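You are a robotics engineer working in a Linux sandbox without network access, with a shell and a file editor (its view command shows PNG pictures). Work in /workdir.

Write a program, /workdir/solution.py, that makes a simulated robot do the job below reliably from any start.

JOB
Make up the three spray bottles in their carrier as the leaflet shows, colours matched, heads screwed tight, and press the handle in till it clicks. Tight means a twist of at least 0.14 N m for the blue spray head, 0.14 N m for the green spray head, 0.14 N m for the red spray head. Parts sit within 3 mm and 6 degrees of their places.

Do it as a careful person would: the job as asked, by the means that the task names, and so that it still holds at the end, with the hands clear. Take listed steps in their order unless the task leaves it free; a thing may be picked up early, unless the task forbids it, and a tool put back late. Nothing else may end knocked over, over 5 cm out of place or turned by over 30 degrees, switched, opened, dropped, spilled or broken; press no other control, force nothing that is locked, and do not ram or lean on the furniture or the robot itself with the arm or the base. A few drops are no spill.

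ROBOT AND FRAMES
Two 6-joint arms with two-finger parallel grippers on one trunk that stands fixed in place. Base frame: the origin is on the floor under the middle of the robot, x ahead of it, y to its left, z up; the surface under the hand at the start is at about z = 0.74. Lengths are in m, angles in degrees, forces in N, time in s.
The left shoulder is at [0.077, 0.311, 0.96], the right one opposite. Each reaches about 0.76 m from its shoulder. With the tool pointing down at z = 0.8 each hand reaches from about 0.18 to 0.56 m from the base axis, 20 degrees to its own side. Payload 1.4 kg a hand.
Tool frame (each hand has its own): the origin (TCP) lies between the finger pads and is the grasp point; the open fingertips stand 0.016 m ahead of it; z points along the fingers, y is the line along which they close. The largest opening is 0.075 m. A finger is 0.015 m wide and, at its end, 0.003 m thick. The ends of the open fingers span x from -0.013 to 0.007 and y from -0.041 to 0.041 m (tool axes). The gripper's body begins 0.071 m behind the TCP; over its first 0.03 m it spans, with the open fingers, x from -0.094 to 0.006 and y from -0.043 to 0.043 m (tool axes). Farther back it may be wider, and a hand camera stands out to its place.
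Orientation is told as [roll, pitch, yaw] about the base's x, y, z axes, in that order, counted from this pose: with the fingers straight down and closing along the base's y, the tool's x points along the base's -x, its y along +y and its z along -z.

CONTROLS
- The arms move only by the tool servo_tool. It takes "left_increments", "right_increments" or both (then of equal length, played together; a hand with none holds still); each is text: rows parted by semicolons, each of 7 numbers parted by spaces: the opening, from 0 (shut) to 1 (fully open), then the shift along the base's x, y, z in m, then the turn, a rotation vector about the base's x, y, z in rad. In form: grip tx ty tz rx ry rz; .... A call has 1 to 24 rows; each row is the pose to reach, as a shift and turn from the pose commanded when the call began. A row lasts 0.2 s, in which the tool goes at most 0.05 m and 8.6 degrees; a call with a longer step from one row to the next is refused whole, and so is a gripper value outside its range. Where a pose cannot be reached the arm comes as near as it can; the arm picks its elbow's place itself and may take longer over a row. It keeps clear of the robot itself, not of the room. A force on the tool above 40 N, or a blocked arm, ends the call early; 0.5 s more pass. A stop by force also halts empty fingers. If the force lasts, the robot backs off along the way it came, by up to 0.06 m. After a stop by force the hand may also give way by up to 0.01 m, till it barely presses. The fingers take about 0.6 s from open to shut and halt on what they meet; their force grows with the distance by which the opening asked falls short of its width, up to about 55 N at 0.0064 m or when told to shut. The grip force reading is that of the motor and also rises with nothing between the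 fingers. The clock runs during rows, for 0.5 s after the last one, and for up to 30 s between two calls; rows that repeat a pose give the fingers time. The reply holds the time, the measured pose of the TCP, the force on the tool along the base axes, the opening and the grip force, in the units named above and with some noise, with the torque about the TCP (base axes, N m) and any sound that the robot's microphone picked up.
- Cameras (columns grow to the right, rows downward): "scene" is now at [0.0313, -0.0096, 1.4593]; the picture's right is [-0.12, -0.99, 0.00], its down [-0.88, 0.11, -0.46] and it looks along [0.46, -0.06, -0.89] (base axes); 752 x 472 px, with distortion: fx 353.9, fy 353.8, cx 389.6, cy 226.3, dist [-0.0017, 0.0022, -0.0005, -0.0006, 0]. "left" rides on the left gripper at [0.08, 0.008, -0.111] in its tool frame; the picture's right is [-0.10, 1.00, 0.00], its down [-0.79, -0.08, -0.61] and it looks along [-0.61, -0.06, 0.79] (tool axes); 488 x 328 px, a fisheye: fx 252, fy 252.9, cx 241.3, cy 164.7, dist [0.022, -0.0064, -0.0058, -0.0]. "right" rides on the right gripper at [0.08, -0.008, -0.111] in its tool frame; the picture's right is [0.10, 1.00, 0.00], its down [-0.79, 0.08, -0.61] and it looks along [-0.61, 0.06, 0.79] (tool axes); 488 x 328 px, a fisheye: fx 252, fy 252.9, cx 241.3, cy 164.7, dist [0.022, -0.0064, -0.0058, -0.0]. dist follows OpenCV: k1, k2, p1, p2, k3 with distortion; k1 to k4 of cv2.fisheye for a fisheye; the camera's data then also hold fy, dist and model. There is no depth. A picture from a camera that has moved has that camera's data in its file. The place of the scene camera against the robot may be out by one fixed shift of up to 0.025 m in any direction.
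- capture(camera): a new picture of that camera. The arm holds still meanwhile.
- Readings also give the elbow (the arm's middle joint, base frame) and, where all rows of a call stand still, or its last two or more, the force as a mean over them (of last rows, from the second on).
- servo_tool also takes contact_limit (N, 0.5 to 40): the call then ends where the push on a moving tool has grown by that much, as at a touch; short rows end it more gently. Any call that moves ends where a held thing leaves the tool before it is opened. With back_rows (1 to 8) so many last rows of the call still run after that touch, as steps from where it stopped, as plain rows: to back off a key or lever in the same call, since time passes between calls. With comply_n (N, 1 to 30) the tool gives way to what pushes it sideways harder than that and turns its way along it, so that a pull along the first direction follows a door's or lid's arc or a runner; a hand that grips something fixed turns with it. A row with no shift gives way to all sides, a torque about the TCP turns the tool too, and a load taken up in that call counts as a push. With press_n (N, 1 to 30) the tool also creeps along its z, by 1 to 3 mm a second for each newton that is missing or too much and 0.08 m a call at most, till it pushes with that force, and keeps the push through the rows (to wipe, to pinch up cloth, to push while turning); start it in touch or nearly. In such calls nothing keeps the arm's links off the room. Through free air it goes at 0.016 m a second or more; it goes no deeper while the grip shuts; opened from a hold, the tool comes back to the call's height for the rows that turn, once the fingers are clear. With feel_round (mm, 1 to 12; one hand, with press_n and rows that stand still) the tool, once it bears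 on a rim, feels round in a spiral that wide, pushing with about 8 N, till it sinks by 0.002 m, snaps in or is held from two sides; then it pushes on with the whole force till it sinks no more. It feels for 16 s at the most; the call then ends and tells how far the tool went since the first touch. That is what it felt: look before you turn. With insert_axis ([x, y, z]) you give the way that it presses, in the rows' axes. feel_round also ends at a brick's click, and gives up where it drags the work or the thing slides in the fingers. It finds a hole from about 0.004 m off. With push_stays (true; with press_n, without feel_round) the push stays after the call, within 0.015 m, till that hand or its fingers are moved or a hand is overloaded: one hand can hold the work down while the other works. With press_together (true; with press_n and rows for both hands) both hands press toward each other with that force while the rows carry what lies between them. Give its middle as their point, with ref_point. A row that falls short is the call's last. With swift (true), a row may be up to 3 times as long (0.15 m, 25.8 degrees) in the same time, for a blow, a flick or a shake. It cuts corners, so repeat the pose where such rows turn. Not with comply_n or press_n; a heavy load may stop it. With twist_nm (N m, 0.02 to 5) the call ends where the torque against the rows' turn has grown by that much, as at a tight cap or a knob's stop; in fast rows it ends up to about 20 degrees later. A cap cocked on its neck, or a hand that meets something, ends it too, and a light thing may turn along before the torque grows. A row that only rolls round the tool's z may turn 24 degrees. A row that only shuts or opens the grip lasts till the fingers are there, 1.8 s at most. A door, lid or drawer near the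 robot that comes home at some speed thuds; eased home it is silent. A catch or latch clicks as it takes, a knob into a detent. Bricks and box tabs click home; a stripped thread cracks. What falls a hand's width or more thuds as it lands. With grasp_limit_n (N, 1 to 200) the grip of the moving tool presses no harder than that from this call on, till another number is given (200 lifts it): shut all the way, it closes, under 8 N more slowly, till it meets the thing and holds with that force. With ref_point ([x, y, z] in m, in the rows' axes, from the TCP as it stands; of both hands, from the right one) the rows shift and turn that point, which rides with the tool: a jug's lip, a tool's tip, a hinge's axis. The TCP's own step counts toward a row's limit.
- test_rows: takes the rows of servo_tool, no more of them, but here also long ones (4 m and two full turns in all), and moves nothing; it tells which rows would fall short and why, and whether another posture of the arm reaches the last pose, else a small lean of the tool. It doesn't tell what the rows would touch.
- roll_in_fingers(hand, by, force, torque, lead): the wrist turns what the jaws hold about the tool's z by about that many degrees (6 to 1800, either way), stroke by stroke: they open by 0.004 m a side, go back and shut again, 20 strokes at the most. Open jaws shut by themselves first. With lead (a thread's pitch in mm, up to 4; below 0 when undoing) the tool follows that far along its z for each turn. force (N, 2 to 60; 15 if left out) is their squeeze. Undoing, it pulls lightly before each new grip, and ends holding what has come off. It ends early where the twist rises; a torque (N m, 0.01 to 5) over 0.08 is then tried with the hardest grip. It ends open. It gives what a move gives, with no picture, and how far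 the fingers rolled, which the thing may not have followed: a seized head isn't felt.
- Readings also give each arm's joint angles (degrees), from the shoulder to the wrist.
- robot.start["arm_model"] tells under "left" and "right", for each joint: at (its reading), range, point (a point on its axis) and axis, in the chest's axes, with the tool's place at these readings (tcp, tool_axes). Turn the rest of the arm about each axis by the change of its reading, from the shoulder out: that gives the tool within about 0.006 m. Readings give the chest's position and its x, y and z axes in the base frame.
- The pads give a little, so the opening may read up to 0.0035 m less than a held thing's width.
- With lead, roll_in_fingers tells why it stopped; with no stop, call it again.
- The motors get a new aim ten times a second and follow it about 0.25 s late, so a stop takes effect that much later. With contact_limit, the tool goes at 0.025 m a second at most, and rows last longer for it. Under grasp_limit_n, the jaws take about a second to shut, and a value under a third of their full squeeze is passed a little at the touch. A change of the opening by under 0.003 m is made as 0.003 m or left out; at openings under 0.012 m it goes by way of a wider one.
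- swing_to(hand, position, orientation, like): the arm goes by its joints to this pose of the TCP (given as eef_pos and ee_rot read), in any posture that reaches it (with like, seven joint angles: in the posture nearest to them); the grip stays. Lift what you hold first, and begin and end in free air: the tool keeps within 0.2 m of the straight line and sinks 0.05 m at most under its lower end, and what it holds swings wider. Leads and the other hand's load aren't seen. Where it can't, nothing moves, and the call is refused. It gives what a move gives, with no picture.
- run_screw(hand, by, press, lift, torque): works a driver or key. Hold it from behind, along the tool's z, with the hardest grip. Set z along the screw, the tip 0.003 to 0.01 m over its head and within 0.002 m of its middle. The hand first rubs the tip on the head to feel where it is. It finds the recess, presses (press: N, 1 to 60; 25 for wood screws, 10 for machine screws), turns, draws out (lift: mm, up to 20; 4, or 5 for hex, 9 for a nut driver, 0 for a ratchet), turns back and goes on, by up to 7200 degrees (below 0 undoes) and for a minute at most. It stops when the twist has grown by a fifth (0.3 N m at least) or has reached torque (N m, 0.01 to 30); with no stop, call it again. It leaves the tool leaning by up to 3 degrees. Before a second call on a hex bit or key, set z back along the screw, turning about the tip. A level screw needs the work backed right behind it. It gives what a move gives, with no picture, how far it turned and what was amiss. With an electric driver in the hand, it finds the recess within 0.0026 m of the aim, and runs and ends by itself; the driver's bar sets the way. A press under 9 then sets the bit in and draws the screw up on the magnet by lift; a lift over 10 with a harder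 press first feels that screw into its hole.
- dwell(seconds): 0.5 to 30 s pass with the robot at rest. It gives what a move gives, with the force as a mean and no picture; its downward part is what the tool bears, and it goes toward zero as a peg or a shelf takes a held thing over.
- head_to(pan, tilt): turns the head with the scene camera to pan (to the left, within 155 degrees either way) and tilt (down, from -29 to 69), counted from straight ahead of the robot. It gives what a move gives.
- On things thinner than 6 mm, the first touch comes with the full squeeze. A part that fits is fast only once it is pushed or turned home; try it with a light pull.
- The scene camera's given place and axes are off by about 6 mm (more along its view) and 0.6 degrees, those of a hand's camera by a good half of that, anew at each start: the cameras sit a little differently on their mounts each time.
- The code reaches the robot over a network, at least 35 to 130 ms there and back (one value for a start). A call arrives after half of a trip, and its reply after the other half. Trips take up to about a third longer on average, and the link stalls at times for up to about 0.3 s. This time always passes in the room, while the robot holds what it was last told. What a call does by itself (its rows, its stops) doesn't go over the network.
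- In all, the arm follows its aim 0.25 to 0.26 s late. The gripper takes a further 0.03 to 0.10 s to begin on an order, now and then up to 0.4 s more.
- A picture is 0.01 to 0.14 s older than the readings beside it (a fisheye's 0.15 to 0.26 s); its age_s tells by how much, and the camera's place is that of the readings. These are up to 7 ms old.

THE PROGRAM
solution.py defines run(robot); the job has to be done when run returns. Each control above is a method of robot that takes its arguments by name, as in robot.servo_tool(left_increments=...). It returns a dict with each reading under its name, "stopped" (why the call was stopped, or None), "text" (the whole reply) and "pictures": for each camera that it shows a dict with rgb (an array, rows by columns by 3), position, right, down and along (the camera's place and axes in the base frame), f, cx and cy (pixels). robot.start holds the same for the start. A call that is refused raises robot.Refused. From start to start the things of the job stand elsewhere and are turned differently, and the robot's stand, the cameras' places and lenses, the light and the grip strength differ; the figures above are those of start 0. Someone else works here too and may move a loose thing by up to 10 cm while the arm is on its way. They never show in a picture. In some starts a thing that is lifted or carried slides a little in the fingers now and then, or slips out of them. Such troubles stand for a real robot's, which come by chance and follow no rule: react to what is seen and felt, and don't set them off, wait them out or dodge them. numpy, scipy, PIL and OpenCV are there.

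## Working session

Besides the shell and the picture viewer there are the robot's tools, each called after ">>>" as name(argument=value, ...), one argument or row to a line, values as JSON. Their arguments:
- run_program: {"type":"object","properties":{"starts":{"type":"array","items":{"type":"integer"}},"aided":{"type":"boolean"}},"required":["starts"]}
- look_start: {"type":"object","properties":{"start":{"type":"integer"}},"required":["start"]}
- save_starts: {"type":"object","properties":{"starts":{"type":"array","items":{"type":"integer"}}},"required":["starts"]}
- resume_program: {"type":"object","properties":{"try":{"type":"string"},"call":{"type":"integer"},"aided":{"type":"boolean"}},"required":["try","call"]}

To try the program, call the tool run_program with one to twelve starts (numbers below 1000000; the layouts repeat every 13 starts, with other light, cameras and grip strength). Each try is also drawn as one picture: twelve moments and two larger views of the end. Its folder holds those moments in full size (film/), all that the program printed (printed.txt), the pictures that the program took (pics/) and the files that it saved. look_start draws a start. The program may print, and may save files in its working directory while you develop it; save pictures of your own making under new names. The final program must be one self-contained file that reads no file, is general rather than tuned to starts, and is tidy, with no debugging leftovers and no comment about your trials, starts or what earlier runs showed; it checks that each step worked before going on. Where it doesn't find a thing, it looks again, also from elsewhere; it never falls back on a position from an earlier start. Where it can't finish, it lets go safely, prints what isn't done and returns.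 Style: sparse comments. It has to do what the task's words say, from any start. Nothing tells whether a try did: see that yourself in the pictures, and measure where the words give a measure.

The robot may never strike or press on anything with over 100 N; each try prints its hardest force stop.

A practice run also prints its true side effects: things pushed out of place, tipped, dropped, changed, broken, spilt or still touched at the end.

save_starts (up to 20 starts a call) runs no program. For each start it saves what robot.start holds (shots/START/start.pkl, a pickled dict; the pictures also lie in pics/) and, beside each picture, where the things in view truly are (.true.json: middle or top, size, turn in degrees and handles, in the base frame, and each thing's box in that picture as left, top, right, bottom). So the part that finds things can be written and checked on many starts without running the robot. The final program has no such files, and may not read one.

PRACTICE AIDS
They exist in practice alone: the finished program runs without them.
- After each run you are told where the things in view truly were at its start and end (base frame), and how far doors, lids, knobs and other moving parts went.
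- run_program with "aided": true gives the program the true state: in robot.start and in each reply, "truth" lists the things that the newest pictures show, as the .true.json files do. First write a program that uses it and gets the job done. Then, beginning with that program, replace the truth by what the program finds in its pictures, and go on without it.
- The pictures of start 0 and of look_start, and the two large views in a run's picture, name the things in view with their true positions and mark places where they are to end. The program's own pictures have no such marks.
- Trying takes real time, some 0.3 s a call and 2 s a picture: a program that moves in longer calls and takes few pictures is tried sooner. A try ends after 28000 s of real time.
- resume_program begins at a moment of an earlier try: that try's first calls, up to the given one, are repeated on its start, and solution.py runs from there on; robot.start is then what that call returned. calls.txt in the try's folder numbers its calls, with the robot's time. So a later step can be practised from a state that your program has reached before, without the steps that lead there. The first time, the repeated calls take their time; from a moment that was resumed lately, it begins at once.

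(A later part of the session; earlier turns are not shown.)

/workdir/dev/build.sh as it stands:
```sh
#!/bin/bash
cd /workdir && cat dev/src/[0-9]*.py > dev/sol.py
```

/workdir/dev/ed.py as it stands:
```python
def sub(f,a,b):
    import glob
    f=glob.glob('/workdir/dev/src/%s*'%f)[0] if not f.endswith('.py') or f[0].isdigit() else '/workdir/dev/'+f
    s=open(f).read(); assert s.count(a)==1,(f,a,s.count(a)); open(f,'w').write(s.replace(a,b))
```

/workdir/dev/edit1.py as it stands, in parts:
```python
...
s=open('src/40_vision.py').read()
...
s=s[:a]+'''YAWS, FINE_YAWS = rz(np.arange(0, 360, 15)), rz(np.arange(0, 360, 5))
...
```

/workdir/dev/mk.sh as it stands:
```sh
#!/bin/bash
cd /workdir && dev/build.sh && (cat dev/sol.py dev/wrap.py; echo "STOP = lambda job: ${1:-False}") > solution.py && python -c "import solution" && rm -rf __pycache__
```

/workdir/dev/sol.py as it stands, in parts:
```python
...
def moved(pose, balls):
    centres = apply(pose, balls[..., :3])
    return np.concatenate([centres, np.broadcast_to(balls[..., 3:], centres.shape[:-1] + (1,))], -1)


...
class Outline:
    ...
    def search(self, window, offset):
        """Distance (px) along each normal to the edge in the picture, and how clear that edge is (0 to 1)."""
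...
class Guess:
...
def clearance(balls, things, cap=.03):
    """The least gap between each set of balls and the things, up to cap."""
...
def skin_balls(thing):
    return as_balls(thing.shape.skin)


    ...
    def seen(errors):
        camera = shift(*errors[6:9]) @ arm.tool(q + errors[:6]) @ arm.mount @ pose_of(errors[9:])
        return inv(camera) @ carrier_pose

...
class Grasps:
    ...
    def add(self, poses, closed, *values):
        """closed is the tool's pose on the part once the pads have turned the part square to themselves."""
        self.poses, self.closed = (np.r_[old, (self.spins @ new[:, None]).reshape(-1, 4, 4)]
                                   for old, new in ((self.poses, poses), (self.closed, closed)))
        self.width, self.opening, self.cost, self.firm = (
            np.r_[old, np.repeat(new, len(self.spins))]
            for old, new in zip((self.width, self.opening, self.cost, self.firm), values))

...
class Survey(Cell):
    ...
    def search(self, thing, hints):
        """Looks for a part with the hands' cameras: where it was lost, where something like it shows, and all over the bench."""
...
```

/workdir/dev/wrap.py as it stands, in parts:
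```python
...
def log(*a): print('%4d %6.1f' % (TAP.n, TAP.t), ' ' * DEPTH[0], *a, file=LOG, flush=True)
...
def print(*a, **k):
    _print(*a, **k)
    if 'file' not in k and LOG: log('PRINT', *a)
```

```bash
cd /workdir/dev; python - <<'E'
import re,glob,numpy as np
np.set_printoptions(precision=1,linewidth=200)
for who,pat in (('sight tube',r'fit (?:sight|locate) dip tube \d'),('sight handle',r'fit (?:sight) handle'),('seated tube',r'fit check_seated dip tube \d')):
    E=[]
    for f in glob.glob('/workdir/runs/03[57]_start*/log.txt'):
        L=open(f).read().split('\n');best={}
        for i,l in enumerate(L):
            m=re.search(r'^ *(\d+).*'+pat+r' (\S+)/(\d+)',l)
            if m and (who=='seated tube' or any(re.search(r'pick \(',x) for x in L[i:i+8]) and not any('fit' in x and x.split()[0]==m[1] and ('bottle' in x or 'ring' in x or 'head' in x) for x in L[max(0,i-6):i])):
                e=(float(m[2])-.2)*int(m[3])**.5;best[m[1]]=max(best.get(m[1],-9),e)
        E+=best.values()
    print(who,len(E),np.sort(E)[:14],np.median(E))
E
```

```text
sight tube 81 [0.3 1.2 2.6 2.6 3.4 3.4 4.  4.3 4.4 4.9 5.6 5.8 5.8 6.2] 7.580184694319789
sight handle 15 [ 4.1  4.3  4.3  4.4  4.6 12.7 13.  13.5 13.6 13.8 13.9 13.9 14.  14.5] 13.548904014716467
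seated tube 65 [0.2 0.7 0.7 0.8 1.  1.  1.2 1.2 1.3 1.3 1.4 1.5 1.5 1.6] 2.8977232442039735
```

```bash
cd /workdir/dev; python - <<'E'
import re,glob,numpy as np
np.set_printoptions(precision=2,linewidth=200)
E=[]
for f in glob.glob('/workdir/runs/03[2-7]_start*/log.txt'):
    L=open(f).read().split('\n');seen=set()
    for i,l in enumerate(L):
        m=re.search(r' locate (dip tube \d)$',l)
        if m and m[1] not in seen:
            seen.add(m[1]);s=[re.search(r'fit \w+ '+m[1]+r' (\S+)/(\d+)',x) for x in L[i:i+6]];s=[x for x in s if x]
            if s: E.append(float(s[0][1]))
print(len(E),np.sort(E)[:12])
E
cat > /tmp/e.py <<'E'
from ed import sub
sub('70','''            if rival and rival.score > (.45 if rod else .58) and (not best or rival.score > best.score + .08):
''','''            if rival and (rival.evidence > 4.5 if rod else rival.score > .58) and (not best or rival.score > best.score + .08):
''')
sub('70','''        return guess.score > .45 and guess.support > 15 and clearance(moved(guess.pose, skin_balls(guess.thing)), solid) > -.009
''','''        return (guess.score > (.58 if guess.thing.kind == 'tube' else .45) and guess.support > 15
                and clearance(moved(guess.pose, skin_balls(guess.thing)), solid) > -.009)
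''')
E
PYTHONPATH=. python /tmp/e.py; ./mk.sh
```

```text
84 [0.38 0.7  0.7  0.7  0.7  0.71 0.71 0.73 0.73 0.74 0.74 0.74]
```

>>> run_program(
  starts=[39,40,41,42,43,44,45,46,47,48,49,50],
  aided=true,
)

```text
start 39: the program ran to its end; ended at 1580 s after 778 calls; force stops 0; side effects: none; picture: runs/042_start39/film.png
truly, at the start (base frame, m): bottle carrier middle [0.358, -0.072, 0.769], turned -1.0 degrees; blue spray bottle middle [0.436, 0.234, 0.815], turned 29.0 degrees; blue neck ring middle [0.386, 0.336, 0.752], turned -22.0 degrees; dip tube middle [0.522, 0.25, 0.823], turned -90.0 degrees; green spray bottle middle [0.462, 0.326, 0.815], turned 34.0 degrees; green neck ring middle [0.623, 0.241, 0.754], turned 153.0 degrees; dip tube middle [0.522, 0.19, 0.822], turned -90.0 degrees; red spray bottle middle [0.437, 0.11, 0.815], turned -91.0 degrees; red neck ring middle [0.322, 0.192, 0.754], turned -90.0 degrees; dip tube middle [0.522, 0.13, 0.822], turned -90.0 degrees; blue spray head middle [0.333, -0.5, 0.754], turned 170.0 degrees; green spray head middle [0.517, 0.005, 0.763], turned 120.0 degrees; red spray head middle [0.434, -0.448, 0.763], turned -98.0 degrees; carrying handle middle [0.517, -0.28, 0.864], turned -90.0 degrees; brown carton right bottom flap middle [0.334, 0.62, 0.744], turned to -0.0 degrees (shut 90.0, open 0.0); drying rack middle [0.372, -0.315, 0.759], turned -90.0 degrees
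truly, at the end (base frame, m): bottle carrier middle [0.358, -0.072, 0.769], turned -1.0 degrees; blue spray bottle middle [0.36, -0.014, 0.82], turned -119.0 degrees; blue neck ring middle [0.359, -0.014, 0.864], turned 95.0 degrees; green spray bottle middle [0.308, -0.1, 0.82], turned -100.0 degrees; green neck ring middle [0.308, -0.099, 0.864], turned -59.0 degrees; red spray bottle middle [0.407, -0.103, 0.82], turned -17.0 degrees; red neck ring middle [0.407, -0.103, 0.864], turned 80.0 degrees; blue spray head middle [0.36, -0.003, 0.905], turned -91.0 degrees; green spray head middle [0.299, -0.105, 0.905], turned 29.0 degrees; red spray head middle [0.417, -0.109, 0.905], turned 149.0 degrees; carrying handle middle [0.358, -0.072, 0.87], turned -1.0 degrees; brown carton right bottom flap middle [0.334, 0.62, 0.744], turned to -0.0 degrees (shut 90.0, open 0.0); brown carton back bottom flap middle [0.33, 0.655, 0.751], turned to 0.0 degrees (shut 90.0, open 0.0); drying rack middle [0.372, -0.315, 0.759], turned -90.0 degrees; brown carton right wall middle [0.419, 0.62, 0.744], turned to 2.0 degrees (shut 90.0, open 0.0); brown carton back wall middle [0.419, 0.655, 0.751], turned to 178.0 degrees (shut 90.0, open 0.0)
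truly, parts that move: brown carton right bottom flap turns from 90 (shut) to 0 (open) degrees: -0 at the start, -0 to -0 on the way, -0 at the end; brown carton back bottom flap turns from 90 (shut) to 0 (open) degrees: 0 at the start, 0 to 0 on the way, 0 at the end; brown carton right wall turns from 90 (shut) to 0 (open) degrees: 2 at the start, 2 to 2 on the way, 2 at the end; brown carton back wall turns from 90 (shut) to 0 (open) degrees: 178 at the start, 178 to 178 on the way, 178 at the end
Done.
778 calls, t 1580, real 1884, cpu 79

start 40: the program ran to its end; ended at 1710 s after 833 calls; force stops 0; side effects: none; picture: runs/042_start40/film.png
truly, at the start (base frame, m): bottle carrier middle [0.413, -0.015, 0.769], turned 11.0 degrees; blue spray bottle middle [0.402, 0.227, 0.815], turned -111.0 degrees; blue neck ring middle [0.349, 0.368, 0.753], turned 149.0 degrees; dip tube middle [0.581, 0.281, 0.822], turned -90.0 degrees; green spray bottle middle [0.507, 0.35, 0.815], turned -136.0 degrees; green neck ring middle [0.329, 0.179, 0.754], turned -89.0 degrees; dip tube middle [0.581, 0.221, 0.822], turned -90.0 degrees; red spray bottle middle [0.465, 0.142, 0.815], turned 0.0 degrees; red neck ring middle [0.383, 0.301, 0.754], turned -92.0 degrees; dip tube middle [0.58, 0.161, 0.822], turned -90.0 degrees; blue spray head middle [0.411, -0.404, 0.766], turned -91.0 degrees; green spray head middle [0.469, -0.178, 0.766], turned 49.0 degrees; red spray head middle [0.506, -0.368, 0.763], turned -111.0 degrees; carrying handle middle [0.573, -0.248, 0.864], turned -90.0 degrees; drying rack middle [0.428, -0.283, 0.759], turned -90.0 degrees; handle stand middle [0.573, -0.248, 0.764], turned -90.0 degrees
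truly, at the end (base frame, m): bottle carrier middle [0.413, -0.014, 0.769], turned 11.0 degrees; blue spray bottle middle [0.402, 0.042, 0.82], turned -129.0 degrees; blue neck ring middle [0.401, 0.042, 0.864], turned 69.0 degrees; green spray bottle middle [0.37, -0.052, 0.82], turned -68.0 degrees; green neck ring middle [0.37, -0.052, 0.864], turned 53.0 degrees; red spray bottle middle [0.468, -0.033, 0.82], turned 116.0 degrees; red neck ring middle [0.469, -0.033, 0.864], turned 89.0 degrees; blue spray head middle [0.399, 0.052, 0.905], turned -78.0 degrees; green spray head middle [0.362, -0.06, 0.905], turned 41.0 degrees; red spray head middle [0.479, -0.036, 0.905], turned 161.0 degrees; carrying handle middle [0.413, -0.014, 0.87], turned -168.0 degrees; brown carton right bottom flap middle [0.384, 0.67, 0.744], turned to -0.0 degrees (shut 90.0, open 0.0); brown carton back bottom flap middle [0.38, 0.705, 0.751], turned to 0.0 degrees (shut 90.0, open 0.0); drying rack middle [0.428, -0.283, 0.759], turned -90.0 degrees; brown carton right wall middle [0.469, 0.67, 0.744], turned to 2.0 degrees (shut 90.0, open 0.0)
truly, parts that move: brown carton right bottom flap turns from 90 (shut) to 0 (open) degrees: -0 at the start, -0 to -0 on the way, -0 at the end; brown carton back bottom flap turns from 90 (shut) to 0 (open) degrees: 0 at the start, 0 to 0 on the way, 0 at the end; brown carton right wall turns from 90 (shut) to 0 (open) degrees: 2 at the start, 2 to 2 on the way, 2 at the end
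Done.
833 calls, t 1710, real 2099, cpu 64

start 41: the program ran to its end; ended at 1727 s after 823 calls; force stops 0; side effects: none; picture: runs/042_start41/film.png
truly, at the start (base frame, m): bottle carrier middle [0.394, 0.008, 0.769], turned -88.0 degrees; blue spray bottle middle [0.336, 0.415, 0.815], turned 97.0 degrees; blue neck ring middle [0.333, 0.314, 0.754], turned -27.0 degrees; dip tube middle [0.527, 0.339, 0.823], turned -90.0 degrees; green spray bottle middle [0.613, 0.348, 0.815], turned 100.0 degrees; green neck ring middle [0.346, 0.241, 0.754], turned 35.0 degrees; dip tube middle [0.528, 0.279, 0.822], turned -90.0 degrees; red spray bottle middle [0.439, 0.161, 0.815], turned -44.0 degrees; red neck ring middle [0.466, 0.429, 0.752], turned -109.0 degrees; dip tube middle [0.528, 0.219, 0.822], turned -90.0 degrees; blue spray head middle [0.416, -0.274, 0.768], turned 86.0 degrees; green spray head middle [0.37, -0.152, 0.791], turned 0.0 degrees; red spray head middle [0.353, -0.373, 0.761], turned -45.0 degrees; carrying handle middle [0.526, -0.191, 0.864], turned -90.0 degrees; drying rack middle [0.381, -0.227, 0.759], turned -90.0 degrees; brown carton right bottom flap middle [0.334, 0.72, 0.744], turned to -0.0 degrees (shut 90.0, open 0.0)
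truly, at the end (base frame, m): bottle carrier middle [0.393, 0.008, 0.769], turned -88.0 degrees; blue spray bottle middle [0.452, 0.01, 0.82], turned -9.0 degrees; blue neck ring middle [0.452, 0.011, 0.864], turned -129.0 degrees; green spray bottle middle [0.362, 0.058, 0.82], turned -40.0 degrees; green neck ring middle [0.362, 0.057, 0.864], turned 26.0 degrees; red spray bottle middle [0.366, -0.042, 0.82], turned 98.0 degrees; red neck ring middle [0.365, -0.042, 0.864], turned -63.0 degrees; blue spray head middle [0.463, 0.011, 0.905], turned -178.0 degrees; green spray head middle [0.356, 0.067, 0.905], turned -59.0 degrees; red spray head middle [0.361, -0.052, 0.905], turned 63.0 degrees; carrying handle middle [0.393, 0.008, 0.87], turned -88.0 degrees; brown carton right bottom flap middle [0.334, 0.72, 0.744], turned to -0.0 degrees (shut 90.0, open 0.0); brown carton back bottom flap middle [0.33, 0.755, 0.751], turned to 0.0 degrees (shut 90.0, open 0.0); storage label middle [0.567, 0.525, 0.815], turned -90.0 degrees; drying rack middle [0.381, -0.227, 0.759], turned -90.0 degrees; brown carton right wall middle [0.419, 0.72, 0.744], turned to 2.0 degrees (shut 90.0, open 0.0)
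truly, parts that move: brown carton right bottom flap turns from 90 (shut) to 0 (open) degrees: -0 at the start, -0 to -0 on the way, -0 at the end; brown carton back bottom flap turns from 90 (shut) to 0 (open) degrees: 0 at the start, 0 to 0 on the way, 0 at the end; brown carton right wall turns from 90 (shut) to 0 (open) degrees: 2 at the start, 2 to 2 on the way, 2 at the end; brown carton back wall turns from 90 (shut) to 0 (open) degrees: 178 at the start, 178 to 178 on the way, 178 at the end
Done.
823 calls, t 1727, real 2089, cpu 69

start 42: the program ran to its end; ended at 1990 s after 958 calls; force stops 0; side effects: none; picture: runs/042_start42/film.png
truly, at the start (base frame, m): bottle carrier middle [0.439, 0.004, 0.769], turned 98.0 degrees; blue spray bottle middle [0.407, 0.243, 0.815], turned 0.0 degrees; blue neck ring middle [0.322, 0.314, 0.754], turned -90.0 degrees; dip tube middle [0.522, 0.3, 0.822], turned -90.0 degrees; green spray bottle middle [0.381, 0.467, 0.765], turned -3.0 degrees; green neck ring middle [0.595, 0.276, 0.754], turned -166.0 degrees; dip tube middle [0.522, 0.24, 0.822], turned -90.0 degrees; red spray bottle middle [0.431, 0.47, 0.765], turned 177.0 degrees; red neck ring middle [0.322, 0.242, 0.754], turned -90.0 degrees; dip tube middle [0.522, 0.18, 0.822], turned -90.0 degrees; blue spray head middle [0.4, -0.417, 0.759], turned -118.0 degrees; green spray head middle [0.401, -0.217, 0.768], turned -47.0 degrees; red spray head middle [0.529, -0.346, 0.763], turned 95.0 degrees; carrying handle middle [0.517, -0.23, 0.864], turned -90.0 degrees; drying rack middle [0.372, -0.265, 0.759], turned -90.0 degrees; brown carton right bottom flap middle [0.334, 0.67, 0.744], turned to -0.0 degrees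 (shut 90.0, open 0.0)
truly, at the end (base frame, m): bottle carrier middle [0.439, 0.004, 0.769], turned 98.0 degrees; blue spray bottle middle [0.381, -0.004, 0.82], turned 81.0 degrees; blue neck ring middle [0.381, -0.004, 0.864], turned 70.0 degrees; green spray bottle middle [0.475, -0.041, 0.82], turned -97.0 degrees; green neck ring middle [0.475, -0.041, 0.864], turned -33.0 degrees; red spray bottle middle [0.461, 0.058, 0.82], turned 29.0 degrees; red neck ring middle [0.46, 0.059, 0.864], turned 172.0 degrees; blue spray head middle [0.37, -0.006, 0.905], turned 9.0 degrees; green spray head middle [0.481, -0.05, 0.905], turned 128.0 degrees; red spray head middle [0.465, 0.069, 0.905], turned -112.0 degrees; carrying handle middle [0.439, 0.004, 0.87], turned -81.0 degrees; brown carton right bottom flap middle [0.334, 0.67, 0.744], turned to -0.0 degrees (shut 90.0, open 0.0); brown carton back bottom flap middle [0.33, 0.705, 0.751], turned to 0.0 degrees (shut 90.0, open 0.0); drying rack middle [0.372, -0.265, 0.759], turned -90.0 degrees; brown carton right wall middle [0.419, 0.67, 0.744], turned to 2.0 degrees (shut 90.0, open 0.0); brown carton back wall middle [0.419, 0.705, 0.751], turned to 178.0 degrees (shut 90.0, open 0.0)
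truly, parts that move: brown carton right bottom flap turns from 90 (shut) to 0 (open) degrees: -0 at the start, -0 to -0 on the way, -0 at the end; brown carton back bottom flap turns from 90 (shut) to 0 (open) degrees: 0 at the start, 0 to 0 on the way, 0 at the end; brown carton right wall turns from 90 (shut) to 0 (open) degrees: 2 at the start, 2 to 2 on the way, 2 at the end; brown carton back wall turns from 90 (shut) to 0 (open) degrees: 178 at the start, 178 to 178 on the way, 178 at the end
Trying again: the left arm is held up.
Trying again: the left arm is held up.
Trying again: the right arm is held up.
Trying again: the right hand cannot reach that far.
Done.
958 calls, t 1990, real 2321, cpu 85

start 43: the program ran to its end; ended at 1929 s after 920 calls; force stops 0; side effects: none; picture: runs/042_start43/film.png
truly, at the start (base frame, m): bottle carrier middle [0.558, -0.026, 0.769], turned -46.0 degrees; blue spray bottle middle [0.377, 0.151, 0.815], turned 44.0 degrees; blue neck ring middle [0.22, 0.16, 0.754], turned 14.0 degrees; dip tube middle [0.42, 0.272, 0.822], turned -46.0 degrees; green spray bottle middle [0.314, 0.277, 0.815], turned -28.0 degrees; green neck ring middle [0.405, 0.017, 0.754], turned -44.0 degrees; dip tube middle [0.462, 0.229, 0.822], turned -46.0 degrees; red spray bottle middle [0.469, 0.105, 0.815], turned -161.0 degrees; red neck ring middle [0.31, 0.034, 0.754], turned -80.0 degrees; dip tube middle [0.504, 0.186, 0.822], turned -46.0 degrees; blue spray head middle [0.702, -0.064, 0.763], turned -136.0 degrees; green spray head middle [0.597, -0.194, 0.763], turned -129.0 degrees; red spray head middle [0.665, -0.301, 0.763], turned -83.0 degrees; carrying handle middle [0.787, -0.11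, 0.864], turned -46.0 degrees; tube stand middle [0.461, 0.229, 0.771], turned -46.0 degrees; storage label middle [0.313, 0.419, 0.815], turned -45.0 degrees
truly, at the end (base frame, m): bottle carrier middle [0.427, 0.045, 0.769], turned -51.0 degrees; blue spray bottle middle [0.471, 0.081, 0.82], turned 117.0 degrees; blue neck ring middle [0.472, 0.082, 0.864], turned 29.0 degrees; green spray bottle middle [0.373, 0.065, 0.82], turned -26.0 degrees; green neck ring middle [0.373, 0.066, 0.864], turned -11.0 degrees; red spray bottle middle [0.437, -0.012, 0.82], turned -113.0 degrees; red neck ring middle [0.438, -0.012, 0.864], turned -54.0 degrees; blue spray head middle [0.48, 0.088, 0.905], turned -140.0 degrees; green spray head middle [0.363, 0.069, 0.905], turned -20.0 degrees; red spray head middle [0.439, -0.023, 0.905], turned 100.0 degrees; carrying handle middle [0.427, 0.045, 0.87], turned -51.0 degrees; storage label middle [0.313, 0.419, 0.815], turned -45.0 degrees; washing soda box middle [0.249, 0.553, 0.758], turned 48.0 degrees; label feeder middle [0.331, 0.437, 0.777], turned -45.0 degrees; liner box middle [0.189, 0.613, 0.76], turned 43.0 degrees; brown carton back top flap middle [0.108, 0.539, 0.751], turned to 0.0 degrees (shut 90.0, open 0.0)
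truly, parts that move: brown carton back top flap turns from 90 (shut) to 0 (open) degrees: 0 at the start, 0 to 0 on the way, 0 at the end; brown carton back wall turns from 90 (shut) to 0 (open) degrees: 178 at the start, 178 to 178 on the way, 178 at the end; brown carton right top flap turns from 90 (shut) to 0 (open) degrees: -0 at the start, -0 to -0 on the way, -0 at the end
Done.
920 calls, t 1929, real 2417, cpu 75

start 44: the program ran to its end; ended at 1869 s after 940 calls; force stops 0; side effects: none; picture: runs/042_start44/film.png
truly, at the start (base frame, m): bottle carrier middle [0.423, -0.111, 0.769], turned -90.0 degrees; blue spray bottle middle [0.621, 0.206, 0.815], turned 19.0 degrees; blue neck ring middle [0.288, 0.262, 0.754], turned -115.0 degrees; dip tube middle [0.534, 0.198, 0.822], turned -90.0 degrees; green spray bottle middle [0.313, 0.115, 0.815], turned -155.0 degrees; green neck ring middle [0.301, 0.044, 0.754], turned -169.0 degrees; dip tube middle [0.534, 0.138, 0.822], turned -90.0 degrees; red spray bottle middle [0.439, 0.098, 0.815], turned -21.0 degrees; red neck ring middle [0.281, -0.047, 0.754], turned -164.0 degrees; dip tube middle [0.534, 0.078, 0.822], turned -90.0 degrees; blue spray head middle [0.482, -0.451, 0.763], turned 28.0 degrees; green spray head middle [0.429, -0.278, 0.768], turned 64.0 degrees; red spray head middle [0.354, -0.38, 0.771], turned -132.0 degrees; carrying handle middle [0.526, -0.331, 0.864], turned -90.0 degrees; tube stand middle [0.534, 0.139, 0.771], turned -90.0 degrees; drying rack middle [0.381, -0.365, 0.759], turned -90.0 degrees
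truly, at the end (base frame, m): bottle carrier middle [0.423, -0.111, 0.769], turned -90.0 degrees; blue spray bottle middle [0.481, -0.11, 0.82], turned -100.0 degrees; blue neck ring middle [0.482, -0.111, 0.864], turned 78.0 degrees; green spray bottle middle [0.394, -0.061, 0.82], turned 85.0 degrees; green neck ring middle [0.395, -0.062, 0.864], turned 81.0 degrees; red spray bottle middle [0.395, -0.161, 0.82], turned 25.0 degrees; red neck ring middle [0.395, -0.16, 0.864], turned 57.0 degrees; blue spray head middle [0.492, -0.11, 0.905], turned -179.0 degrees; green spray head middle [0.389, -0.052, 0.905], turned -60.0 degrees; red spray head middle [0.389, -0.17, 0.905], turned 61.0 degrees; carrying handle middle [0.423, -0.111, 0.87], turned -91.0 degrees; brown carton right bottom flap middle [0.334, 0.57, 0.744], turned to -0.0 degrees (shut 90.0, open 0.0); brown carton back bottom flap middle [0.33, 0.605, 0.751], turned to 0.0 degrees (shut 90.0, open 0.0); drying rack middle [0.381, -0.365, 0.759], turned -90.0 degrees; brown carton right wall middle [0.419, 0.57, 0.744], turned to 2.0 degrees (shut 90.0, open 0.0); brown carton back wall middle [0.419, 0.605, 0.751], turned to 178.0 degrees (shut 90.0, open 0.0)
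truly, parts that move: brown carton right bottom flap turns from 90 (shut) to 0 (open) degrees: -0 at the start, -0 to -0 on the way, -0 at the end; brown carton back bottom flap turns from 90 (shut) to 0 (open) degrees: 0 at the start, 0 to 0 on the way, 0 at the end; brown carton right wall turns from 90 (shut) to 0 (open) degrees: 2 at the start, 2 to 2 on the way, 2 at the end; brown carton back wall turns from 90 (shut) to 0 (open) degrees: 178 at the start, 178 to 178 on the way, 178 at the end
Trying again: the right arm stopped on its way: stopped in row 12 (right hand): the held thing left the tool; the commanded pose is now the measured one.
Done.
940 calls, t 1869, real 2236, cpu 74

start 45: the program ran to its end; ended at 2646 s after 1164 calls; force stops 0; side effects: kit cloth was pushed out of place; picture: runs/042_start45/film.png
truly, at the start (base frame, m): bottle carrier middle [0.404, -0.124, 0.769], turned 154.0 degrees; blue spray bottle middle [0.443, 0.102, 0.815], turned -30.0 degrees; blue neck ring middle [0.341, 0.208, 0.754], turned 91.0 degrees; dip tube middle [0.574, 0.177, 0.822], turned -92.0 degrees; green spray bottle middle [0.448, 0.338, 0.766], turned -3.0 degrees; green neck ring middle [0.371, 0.053, 0.754], turned -92.0 degrees; dip tube middle [0.572, 0.117, 0.822], turned -92.0 degrees; red spray bottle middle [0.585, -0.099, 0.815], turned 11.0 degrees; red neck ring middle [0.347, 0.118, 0.754], turned -103.0 degrees; dip tube middle [0.571, 0.057, 0.822], turned -92.0 degrees; blue spray head middle [0.411, -0.493, 0.768], turned -17.0 degrees; green spray head middle [0.48, -0.482, 0.763], turned -102.0 degrees; red spray head middle [0.392, -0.347, 0.773], turned 150.0 degrees; carrying handle middle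 [0.554, -0.352, 0.864], turned -92.0 degrees; brown carton right bottom flap middle [0.334, 0.57, 0.744], turned to -0.0 degrees (shut 90.0, open 0.0); brown carton back bottom flap middle [0.33, 0.605, 0.751], turned to 0.0 degrees (shut 90.0, open 0.0)
truly, at the end (base frame, m): bottle carrier middle [0.404, -0.124, 0.769], turned 154.0 degrees; blue spray bottle middle [0.379, -0.175, 0.82], turned -99.0 degrees; blue neck ring middle [0.38, -0.175, 0.864], turned 115.0 degrees; dip tube middle [0.372, -0.075, 0.833], turned -130.0 degrees; green spray bottle middle [0.462, -0.12, 0.82], turned -70.0 degrees; green neck ring middle [0.461, -0.12, 0.864], turned 21.0 degrees; dip tube middle [0.379, -0.175, 0.833], turned -120.0 degrees; red spray bottle middle [0.372, -0.075, 0.82], turned 20.0 degrees; red neck ring middle [0.372, -0.076, 0.864], turned 90.0 degrees; dip tube middle [0.577, 0.032, 0.823], turned -37.0 degrees; blue spray head middle [0.411, -0.493, 0.768], turned -17.0 degrees; green spray head middle [0.48, -0.482, 0.763], turned -102.0 degrees; red spray head middle [0.392, -0.347, 0.773], turned 150.0 degrees; carrying handle middle [0.554, -0.352, 0.864], turned -92.0 degrees; brown carton right bottom flap middle [0.334, 0.57, 0.744], turned to -0.0 degrees (shut 90.0, open 0.0); brown carton back bottom flap middle [0.33, 0.605, 0.751], turned to 0.0 degrees (shut 90.0, open 0.0)
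truly, parts that move: brown carton right bottom flap turns from 90 (shut) to 0 (open) degrees: -0 at the start, -0 to -0 on the way, -0 at the end; brown carton back bottom flap turns from 90 (shut) to 0 (open) degrees: 0 at the start, 0 to 0 on the way, 0 at the end
Trying again: the dip tube 1 is not where it was.
Trying again: the right arm stopped on its way: stopped in row 6 (right hand): the held thing left the tool; the commanded pose is now the measured one.
Trying again: the dip tube 1 was not found.
Left for later: the dip tube 1 was not found.
Trying again: the dip tube 1 was not found.
Trying again: the dip tube 1 is not where it was.
Trying again: the dip tube 1 is not where it was.
Left for later: the dip tube 1 was not found.
Trying again: the dip tube 1 was not found.
Left for later: the dip tube 1 was not found.
Trying again: the dip tube 1 is not where it was.
Trying again: the dip tube 1 was not found.
Left for later: the dip tube 1 was not found.
Trying again: the dip tube 1 is not where it was.
Trying again: the dip tube 1 is not where it was.
Trying again: the dip tube 1 was not found.
Stopped: the dip tube 1 was not found.
Not done: the red head is not in its place; the green head is not in its place; the blue head is not in its place; the dip tube 1 is not in its place; the handle is not in its place.
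1164 calls, t 2646, real 2499, cpu 368

start 46: the program ran to its end; ended at 1760 s after 875 calls; force stops 0; side effects: none; picture: runs/042_start46/film.png
truly, at the start (base frame, m): bottle carrier middle [0.468, -0.198, 0.769], turned 94.0 degrees; blue spray bottle middle [0.377, -0.021, 0.815], turned 164.0 degrees; blue neck ring middle [0.495, 0.151, 0.754], turned 142.0 degrees; dip tube middle [0.525, 0.085, 0.822], turned -90.0 degrees; green spray bottle middle [0.361, 0.259, 0.766], turned -177.0 degrees; green neck ring middle [0.307, -0.234, 0.754], turned -114.0 degrees; dip tube middle [0.525, 0.025, 0.822], turned -90.0 degrees; red spray bottle middle [0.285, 0.153, 0.815], turned -75.0 degrees; red neck ring middle [0.273, 0.03, 0.754], turned -50.0 degrees; dip tube middle [0.525, -0.035, 0.822], turned -90.0 degrees; blue spray head middle [0.307, -0.391, 0.763], turned -145.0 degrees; green spray head middle [0.389, -0.386, 0.774], turned 83.0 degrees; red spray head middle [0.392, -0.516, 0.772], turned 90.0 degrees; carrying handle middle [0.522, -0.444, 0.864], turned -90.0 degrees; drying rack middle [0.377, -0.48, 0.759], turned -90.0 degrees; beige work board middle [0.526, -0.224, 0.744], turned -90.0 degrees
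truly, at the end (base frame, m): bottle carrier middle [0.468, -0.198, 0.769], turned 94.0 degrees; blue spray bottle middle [0.411, -0.202, 0.82], turned -73.0 degrees; blue neck ring middle [0.41, -0.202, 0.864], turned -84.0 degrees; green spray bottle middle [0.5, -0.247, 0.82], turned 74.0 degrees; green neck ring middle [0.5, -0.248, 0.864], turned 98.0 degrees; red spray bottle middle [0.493, -0.147, 0.82], turned 143.0 degrees; red neck ring middle [0.493, -0.147, 0.864], turned 167.0 degrees; blue spray head middle [0.4, -0.202, 0.905], turned 4.0 degrees; green spray head middle [0.506, -0.256, 0.905], turned 125.0 degrees; red spray head middle [0.498, -0.137, 0.905], turned -115.0 degrees; carrying handle middle [0.468, -0.198, 0.87], turned -86.0 degrees; brown carton back bottom flap middle [0.33, 0.505, 0.751], turned to 0.0 degrees (shut 90.0, open 0.0); brown carton right bottom flap middle [0.334, 0.47, 0.744], turned to -0.0 degrees (shut 90.0, open 0.0); drying rack middle [0.377, -0.48, 0.759], turned -90.0 degrees; brown carton back wall middle [0.419, 0.505, 0.751], turned to 178.0 degrees (shut 90.0, open 0.0); brown carton front bottom flap middle [0.33, 0.655, 0.742], turned to 0.0 degrees (shut 90.0, open 0.0)
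truly, parts that move: brown carton back bottom flap turns from 90 (shut) to 0 (open) degrees: 0 at the start, 0 to 0 on the way, 0 at the end; brown carton right bottom flap turns from 90 (shut) to 0 (open) degrees: -0 at the start, -0 to -0 on the way, -0 at the end; brown carton right wall turns from 90 (shut) to 0 (open) degrees: 2 at the start, 2 to 2 on the way, 2 at the end; brown carton back wall turns from 90 (shut) to 0 (open) degrees: 178 at the start, 178 to 178 on the way, 178 at the end; brown carton back top flap turns from 90 (shut) to 0 (open) degrees: 0 at the start, 0 to 0 on the way, 0 at the end; brown carton front bottom flap turns from 90 (shut) to 0 (open) degrees: 0 at the start, 0 to 0 on the way, 0 at the end
Trying again: the right hand did not get hold of the dip tube 2.
Done.
875 calls, t 1760, real 2182, cpu 66

start 47: the program ran to its end; ended at 1811 s after 882 calls; force stops 0; side effects: none; picture: runs/042_start47/film.png
truly, at the start (base frame, m): bottle carrier middle [0.462, -0.16, 0.769], turned -90.0 degrees; blue spray bottle middle [0.474, 0.085, 0.815], turned -75.0 degrees; blue neck ring middle [0.384, 0.185, 0.754], turned -60.0 degrees; dip tube middle [0.572, 0.15, 0.822], turned -90.0 degrees; green spray bottle middle [0.492, 0.169, 0.815], turned -124.0 degrees; green neck ring middle [0.328, -0.075, 0.754], turned -178.0 degrees; dip tube middle [0.572, 0.09, 0.822], turned -90.0 degrees; red spray bottle middle [0.457, 0.01, 0.815], turned 0.0 degrees; red neck ring middle [0.325, 0.088, 0.754], turned -178.0 degrees; dip tube middle [0.572, 0.03, 0.822], turned -90.0 degrees; blue spray head middle [0.356, -0.566, 0.758], turned -34.0 degrees; green spray head middle [0.377, -0.346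, 0.767], turned 106.0 degrees; red spray head middle [0.522, -0.492, 0.763], turned 13.0 degrees; carrying handle middle [0.567, -0.38, 0.864], turned -90.0 degrees; brown carton right bottom flap middle [0.384, 0.52, 0.744], turned to -0.0 degrees (shut 90.0, open 0.0); brown carton back bottom flap middle [0.38, 0.555, 0.751], turned to 0.0 degrees (shut 90.0, open 0.0)
truly, at the end (base frame, m): bottle carrier middle [0.462, -0.16, 0.769], turned -90.0 degrees; blue spray bottle middle [0.521, -0.16, 0.82], turned 150.0 degrees; blue neck ring middle [0.521, -0.16, 0.864], turned 176.0 degrees; green spray bottle middle [0.433, -0.109, 0.82], turned 36.0 degrees; green neck ring middle [0.432, -0.108, 0.864], turned -24.0 degrees; red spray bottle middle [0.433, -0.211, 0.82], turned 62.0 degrees; red neck ring middle [0.433, -0.211, 0.864], turned -116.0 degrees; blue spray head middle [0.532, -0.16, 0.905], turned -179.0 degrees; green spray head middle [0.427, -0.099, 0.905], turned -59.0 degrees; red spray head middle [0.427, -0.22, 0.905], turned 60.0 degrees; carrying handle middle [0.462, -0.16, 0.87], turned -90.0 degrees; brown carton back bottom flap middle [0.38, 0.555, 0.751], turned to 0.0 degrees (shut 90.0, open 0.0); brown carton right bottom flap middle [0.384, 0.52, 0.744], turned to -0.0 degrees (shut 90.0, open 0.0); drying rack middle [0.422, -0.415, 0.759], turned -90.0 degrees; brown carton right wall middle [0.469, 0.52, 0.744], turned to 2.0 degrees (shut 90.0, open 0.0); brown carton back wall middle [0.469, 0.555, 0.751], turned to 178.0 degrees (shut 90.0, open 0.0)
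truly, parts that move: brown carton right bottom flap turns from 90 (shut) to 0 (open) degrees: -0 at the start, -0 to -0 on the way, -0 at the end; brown carton back bottom flap turns from 90 (shut) to 0 (open) degrees: 0 at the start, 0 to 0 on the way, 0 at the end; brown carton back wall turns from 90 (shut) to 0 (open) degrees: 178 at the start, 178 to 178 on the way, 178 at the end; brown carton right wall turns from 90 (shut) to 0 (open) degrees: 2 at the start, 2 to 2 on the way, 2 at the end
Done.
882 calls, t 1811, real 2164, cpu 66

start 48: the program ran to its end; ended at 1698 s after 795 calls; force stops 0; side effects: none; picture: runs/042_start48/film.png
truly, at the start (base frame, m): bottle carrier middle [0.546, -0.034, 0.769], turned -45.0 degrees; blue spray bottle middle [0.38, 0.344, 0.815], turned -130.0 degrees; blue neck ring middle [0.269, 0.133, 0.754], turned -173.0 degrees; dip tube middle [0.405, 0.263, 0.822], turned -45.0 degrees; green spray bottle middle [0.293, 0.235, 0.815], turned -149.0 degrees; green neck ring middle [0.391, 0.018, 0.754], turned 12.0 degrees; dip tube middle [0.447, 0.22, 0.822], turned -45.0 degrees; red spray bottle middle [0.374, 0.125, 0.815], turned 87.0 degrees; red neck ring middle [0.43, 0.079, 0.754], turned 52.0 degrees; dip tube middle [0.489, 0.178, 0.822], turned -45.0 degrees; blue spray head middle [0.788, -0.276, 0.768], turned 51.0 degrees; green spray head middle [0.573, -0.239, 0.763], turned 117.0 degrees; red spray head middle [0.69, -0.25, 0.791], turned 45.0 degrees; carrying handle middle [0.776, -0.115, 0.864], turned -45.0 degrees; storage label middle [0.313, 0.419, 0.815], turned -45.0 degrees; label feeder middle [0.331, 0.437, 0.777], turned -45.0 degrees
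truly, at the end (base frame, m): bottle carrier middle [0.441, -0.007, 0.769], turned -59.0 degrees; blue spray bottle middle [0.492, 0.023, 0.82], turned -140.0 degrees; blue neck ring middle [0.493, 0.022, 0.864], turned 84.0 degrees; green spray bottle middle [0.391, 0.022, 0.82], turned 87.0 degrees; green neck ring middle [0.392, 0.023, 0.864], turned -63.0 degrees; dip tube middle [0.492, 0.023, 0.833], turned -113.0 degrees; red spray bottle middle [0.442, -0.065, 0.82], turned 36.0 degrees; red neck ring middle [0.442, -0.065, 0.864], turned -5.0 degrees; blue spray head middle [0.799, -0.265, 0.764], turned 75.0 degrees; green spray head middle [0.382, 0.027, 0.905], turned -29.0 degrees; red spray head middle [0.442, -0.076, 0.905], turned 90.0 degrees; carrying handle middle [0.776, -0.115, 0.864], turned -45.0 degrees; storage label middle [0.313, 0.419, 0.815], turned -45.0 degrees; washing soda box middle [0.249, 0.553, 0.758], turned 48.0 degrees; label feeder middle [0.331, 0.437, 0.777], turned -45.0 degrees; brown carton back top flap middle [0.108, 0.539, 0.751], turned to 0.0 degrees (shut 90.0, open 0.0)
truly, parts that move: brown carton back top flap turns from 90 (shut) to 0 (open) degrees: 0 at the start, 0 to 0 on the way, 0 at the end
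Trying again: the red bottle is not where it was.
Trying again: the right hand did not get hold of the dip tube 2.
Trying again: the blue head is out of reach.
Left for later: the blue head is out of reach.
Trying again: the right hand did not get hold of the blue head.
Trying again: the blue head is out of reach.
Left for later: the blue head is out of reach.
Trying again: the blue head is out of reach.
Left for later: the blue head is out of reach.
Trying again: the blue head is out of reach.
Left for later: the blue head is out of reach.
Trying again: the blue head is out of reach.
Stopped: the blue head is out of reach.
Not done: the blue head is not in its place; the handle is not in its place.
795 calls, t 1698, real 1955, cpu 126

start 49: the program ran to its end; ended at 1853 s after 923 calls; force stops 0; side effects: none; picture: runs/042_start49/film.png
truly, at the start (base frame, m): bottle carrier middle [0.433, -0.149, 0.769], turned -13.0 degrees; blue spray bottle middle [0.595, 0.188, 0.815], turned -59.0 degrees; blue neck ring middle [0.592, 0.115, 0.754], turned -18.0 degrees; dip tube middle [0.513, 0.143, 0.822], turned -92.0 degrees; green spray bottle middle [0.431, 0.165, 0.815], turned -8.0 degrees; green neck ring middle [0.255, -0.023, 0.754], turned 68.0 degrees; dip tube middle [0.511, 0.083, 0.822], turned -92.0 degrees; red spray bottle middle [0.439, 0.02, 0.815], turned -173.0 degrees; red neck ring middle [0.364, 0.018, 0.754], turned 2.0 degrees; dip tube middle [0.508, 0.023, 0.822], turned -92.0 degrees; blue spray head middle [0.412, -0.513, 0.763], turned -104.0 degrees; green spray head middle [0.5, -0.475, 0.763], turned -172.0 degrees; red spray head middle [0.394, -0.393, 0.767], turned -89.0 degrees; carrying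 handle middle [0.489, -0.386, 0.864], turned -92.0 degrees; brown carton right bottom flap middle [0.284, 0.52, 0.744], turned to -0.0 degrees (shut 90.0, open 0.0); brown carton back bottom flap middle [0.28, 0.555, 0.751], turned to 0.0 degrees (shut 90.0, open 0.0)
truly, at the end (base frame, m): bottle carrier middle [0.433, -0.149, 0.769], turned -14.0 degrees; blue spray bottle middle [0.447, -0.092, 0.82], turned -55.0 degrees; blue neck ring middle [0.446, -0.092, 0.864], turned 33.0 degrees; green spray bottle middle [0.379, -0.165, 0.82], turned 110.0 degrees; green neck ring middle [0.38, -0.165, 0.864], turned 144.0 degrees; red spray bottle middle [0.475, -0.189, 0.82], turned 116.0 degrees; red neck ring middle [0.473, -0.189, 0.864], turned 114.0 degrees; blue spray head middle [0.449, -0.081, 0.905], turned -104.0 degrees; green spray head middle [0.368, -0.169, 0.905], turned 17.0 degrees; red spray head middle [0.482, -0.196, 0.905], turned 136.0 degrees; carrying handle middle [0.433, -0.149, 0.87], turned -14.0 degrees; brown carton back bottom flap middle [0.28, 0.555, 0.751], turned to 0.0 degrees (shut 90.0, open 0.0); brown carton right bottom flap middle [0.284, 0.52, 0.744], turned to -0.0 degrees (shut 90.0, open 0.0); drying rack middle [0.343, -0.416, 0.759], turned -92.0 degrees; brown carton back wall middle [0.369, 0.555, 0.751], turned to 178.0 degrees (shut 90.0, open 0.0); brown carton right wall middle [0.369, 0.52, 0.744], turned to 2.0 degrees (shut 90.0, open 0.0)
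truly, parts that move: brown carton right bottom flap turns from 90 (shut) to 0 (open) degrees: -0 at the start, -0 to -0 on the way, -0 at the end; brown carton back bottom flap turns from 90 (shut) to 0 (open) degrees: 0 at the start, 0 to 0 on the way, 0 at the end; brown carton right wall turns from 90 (shut) to 0 (open) degrees: 2 at the start, 2 to 2 on the way, 2 at the end; brown carton back wall turns from 90 (shut) to 0 (open) degrees: 178 at the start, 178 to 178 on the way, 178 at the end
Trying again: the right hand did not get hold of the dip tube 1.
Trying again: the right hand did not get hold of the dip tube 1.
Done.
923 calls, t 1853, real 2255, cpu 70

start 50: the program ran to its end; ended at 1957 s after 926 calls; force stops 0; side effects: none; picture: runs/042_start50/film.png
truly, at the start (base frame, m): bottle carrier middle [0.462, -0.06, 0.769], turned -90.0 degrees; blue spray bottle middle [0.392, 0.201, 0.815], turned -172.0 degrees; blue neck ring middle [0.332, 0.277, 0.754], turned 6.0 degrees; dip tube middle [0.572, 0.25, 0.822], turned -90.0 degrees; green spray bottle middle [0.477, 0.248, 0.815], turned -119.0 degrees; green neck ring middle [0.372, 0.072, 0.754], turned -89.0 degrees; dip tube middle [0.572, 0.19, 0.822], turned -90.0 degrees; red spray bottle middle [0.457, 0.11, 0.815], turned 0.0 degrees; red neck ring middle [0.539, 0.322, 0.754], turned 166.0 degrees; dip tube middle [0.572, 0.13, 0.822], turned -90.0 degrees; blue spray head middle [0.51, -0.437, 0.763], turned 140.0 degrees; green spray head middle [0.454, -0.199, 0.765], turned 71.0 degrees; red spray head middle [0.341, -0.337, 0.764], turned 24.0 degrees; carrying handle middle [0.567, -0.28, 0.864], turned -90.0 degrees; brown carton right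 bottom flap middle [0.384, 0.62, 0.744], turned to -0.0 degrees (shut 90.0, open 0.0); brown carton back bottom flap middle [0.38, 0.655, 0.751], turned to 0.0 degrees (shut 90.0, open 0.0)
truly, at the end (base frame, m): bottle carrier middle [0.462, -0.06, 0.769], turned -90.0 degrees; blue spray bottle middle [0.521, -0.059, 0.82], turned 24.0 degrees; blue neck ring middle [0.521, -0.059, 0.864], turned -68.0 degrees; green spray bottle middle [0.432, -0.01, 0.82], turned 145.0 degrees; green neck ring middle [0.432, -0.009, 0.864], turned 9.0 degrees; red spray bottle middle [0.434, -0.109, 0.82], turned 112.0 degrees; red neck ring middle [0.433, -0.11, 0.864], turned -13.0 degrees; blue spray head middle [0.532, -0.059, 0.905], turned -180.0 degrees; green spray head middle [0.427, 0.0, 0.905], turned -60.0 degrees; red spray head middle [0.428, -0.119, 0.905], turned 61.0 degrees; carrying handle middle [0.462, -0.06, 0.87], turned -90.0 degrees; brown carton right bottom flap middle [0.384, 0.62, 0.744], turned to -0.0 degrees (shut 90.0, open 0.0); brown carton back bottom flap middle [0.38, 0.655, 0.751], turned to 0.0 degrees (shut 90.0, open 0.0); drying rack middle [0.422, -0.315, 0.759], turned -90.0 degrees; brown carton right wall middle [0.469, 0.62, 0.744], turned to 2.0 degrees (shut 90.0, open 0.0); brown carton back wall middle [0.469, 0.655, 0.751], turned to 178.0 degrees (shut 90.0, open 0.0)
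truly, parts that move: brown carton right bottom flap turns from 90 (shut) to 0 (open) degrees: -0 at the start, -0 to -0 on the way, -0 at the end; brown carton back bottom flap turns from 90 (shut) to 0 (open) degrees: 0 at the start, 0 to 0 on the way, 0 at the end; brown carton right wall turns from 90 (shut) to 0 (open) degrees: 2 at the start, 2 to 2 on the way, 2 at the end; brown carton back wall turns from 90 (shut) to 0 (open) degrees: 178 at the start, 178 to 178 on the way, 178 at the end
Done.
926 calls, t 1956, real 2289, cpu 67
```

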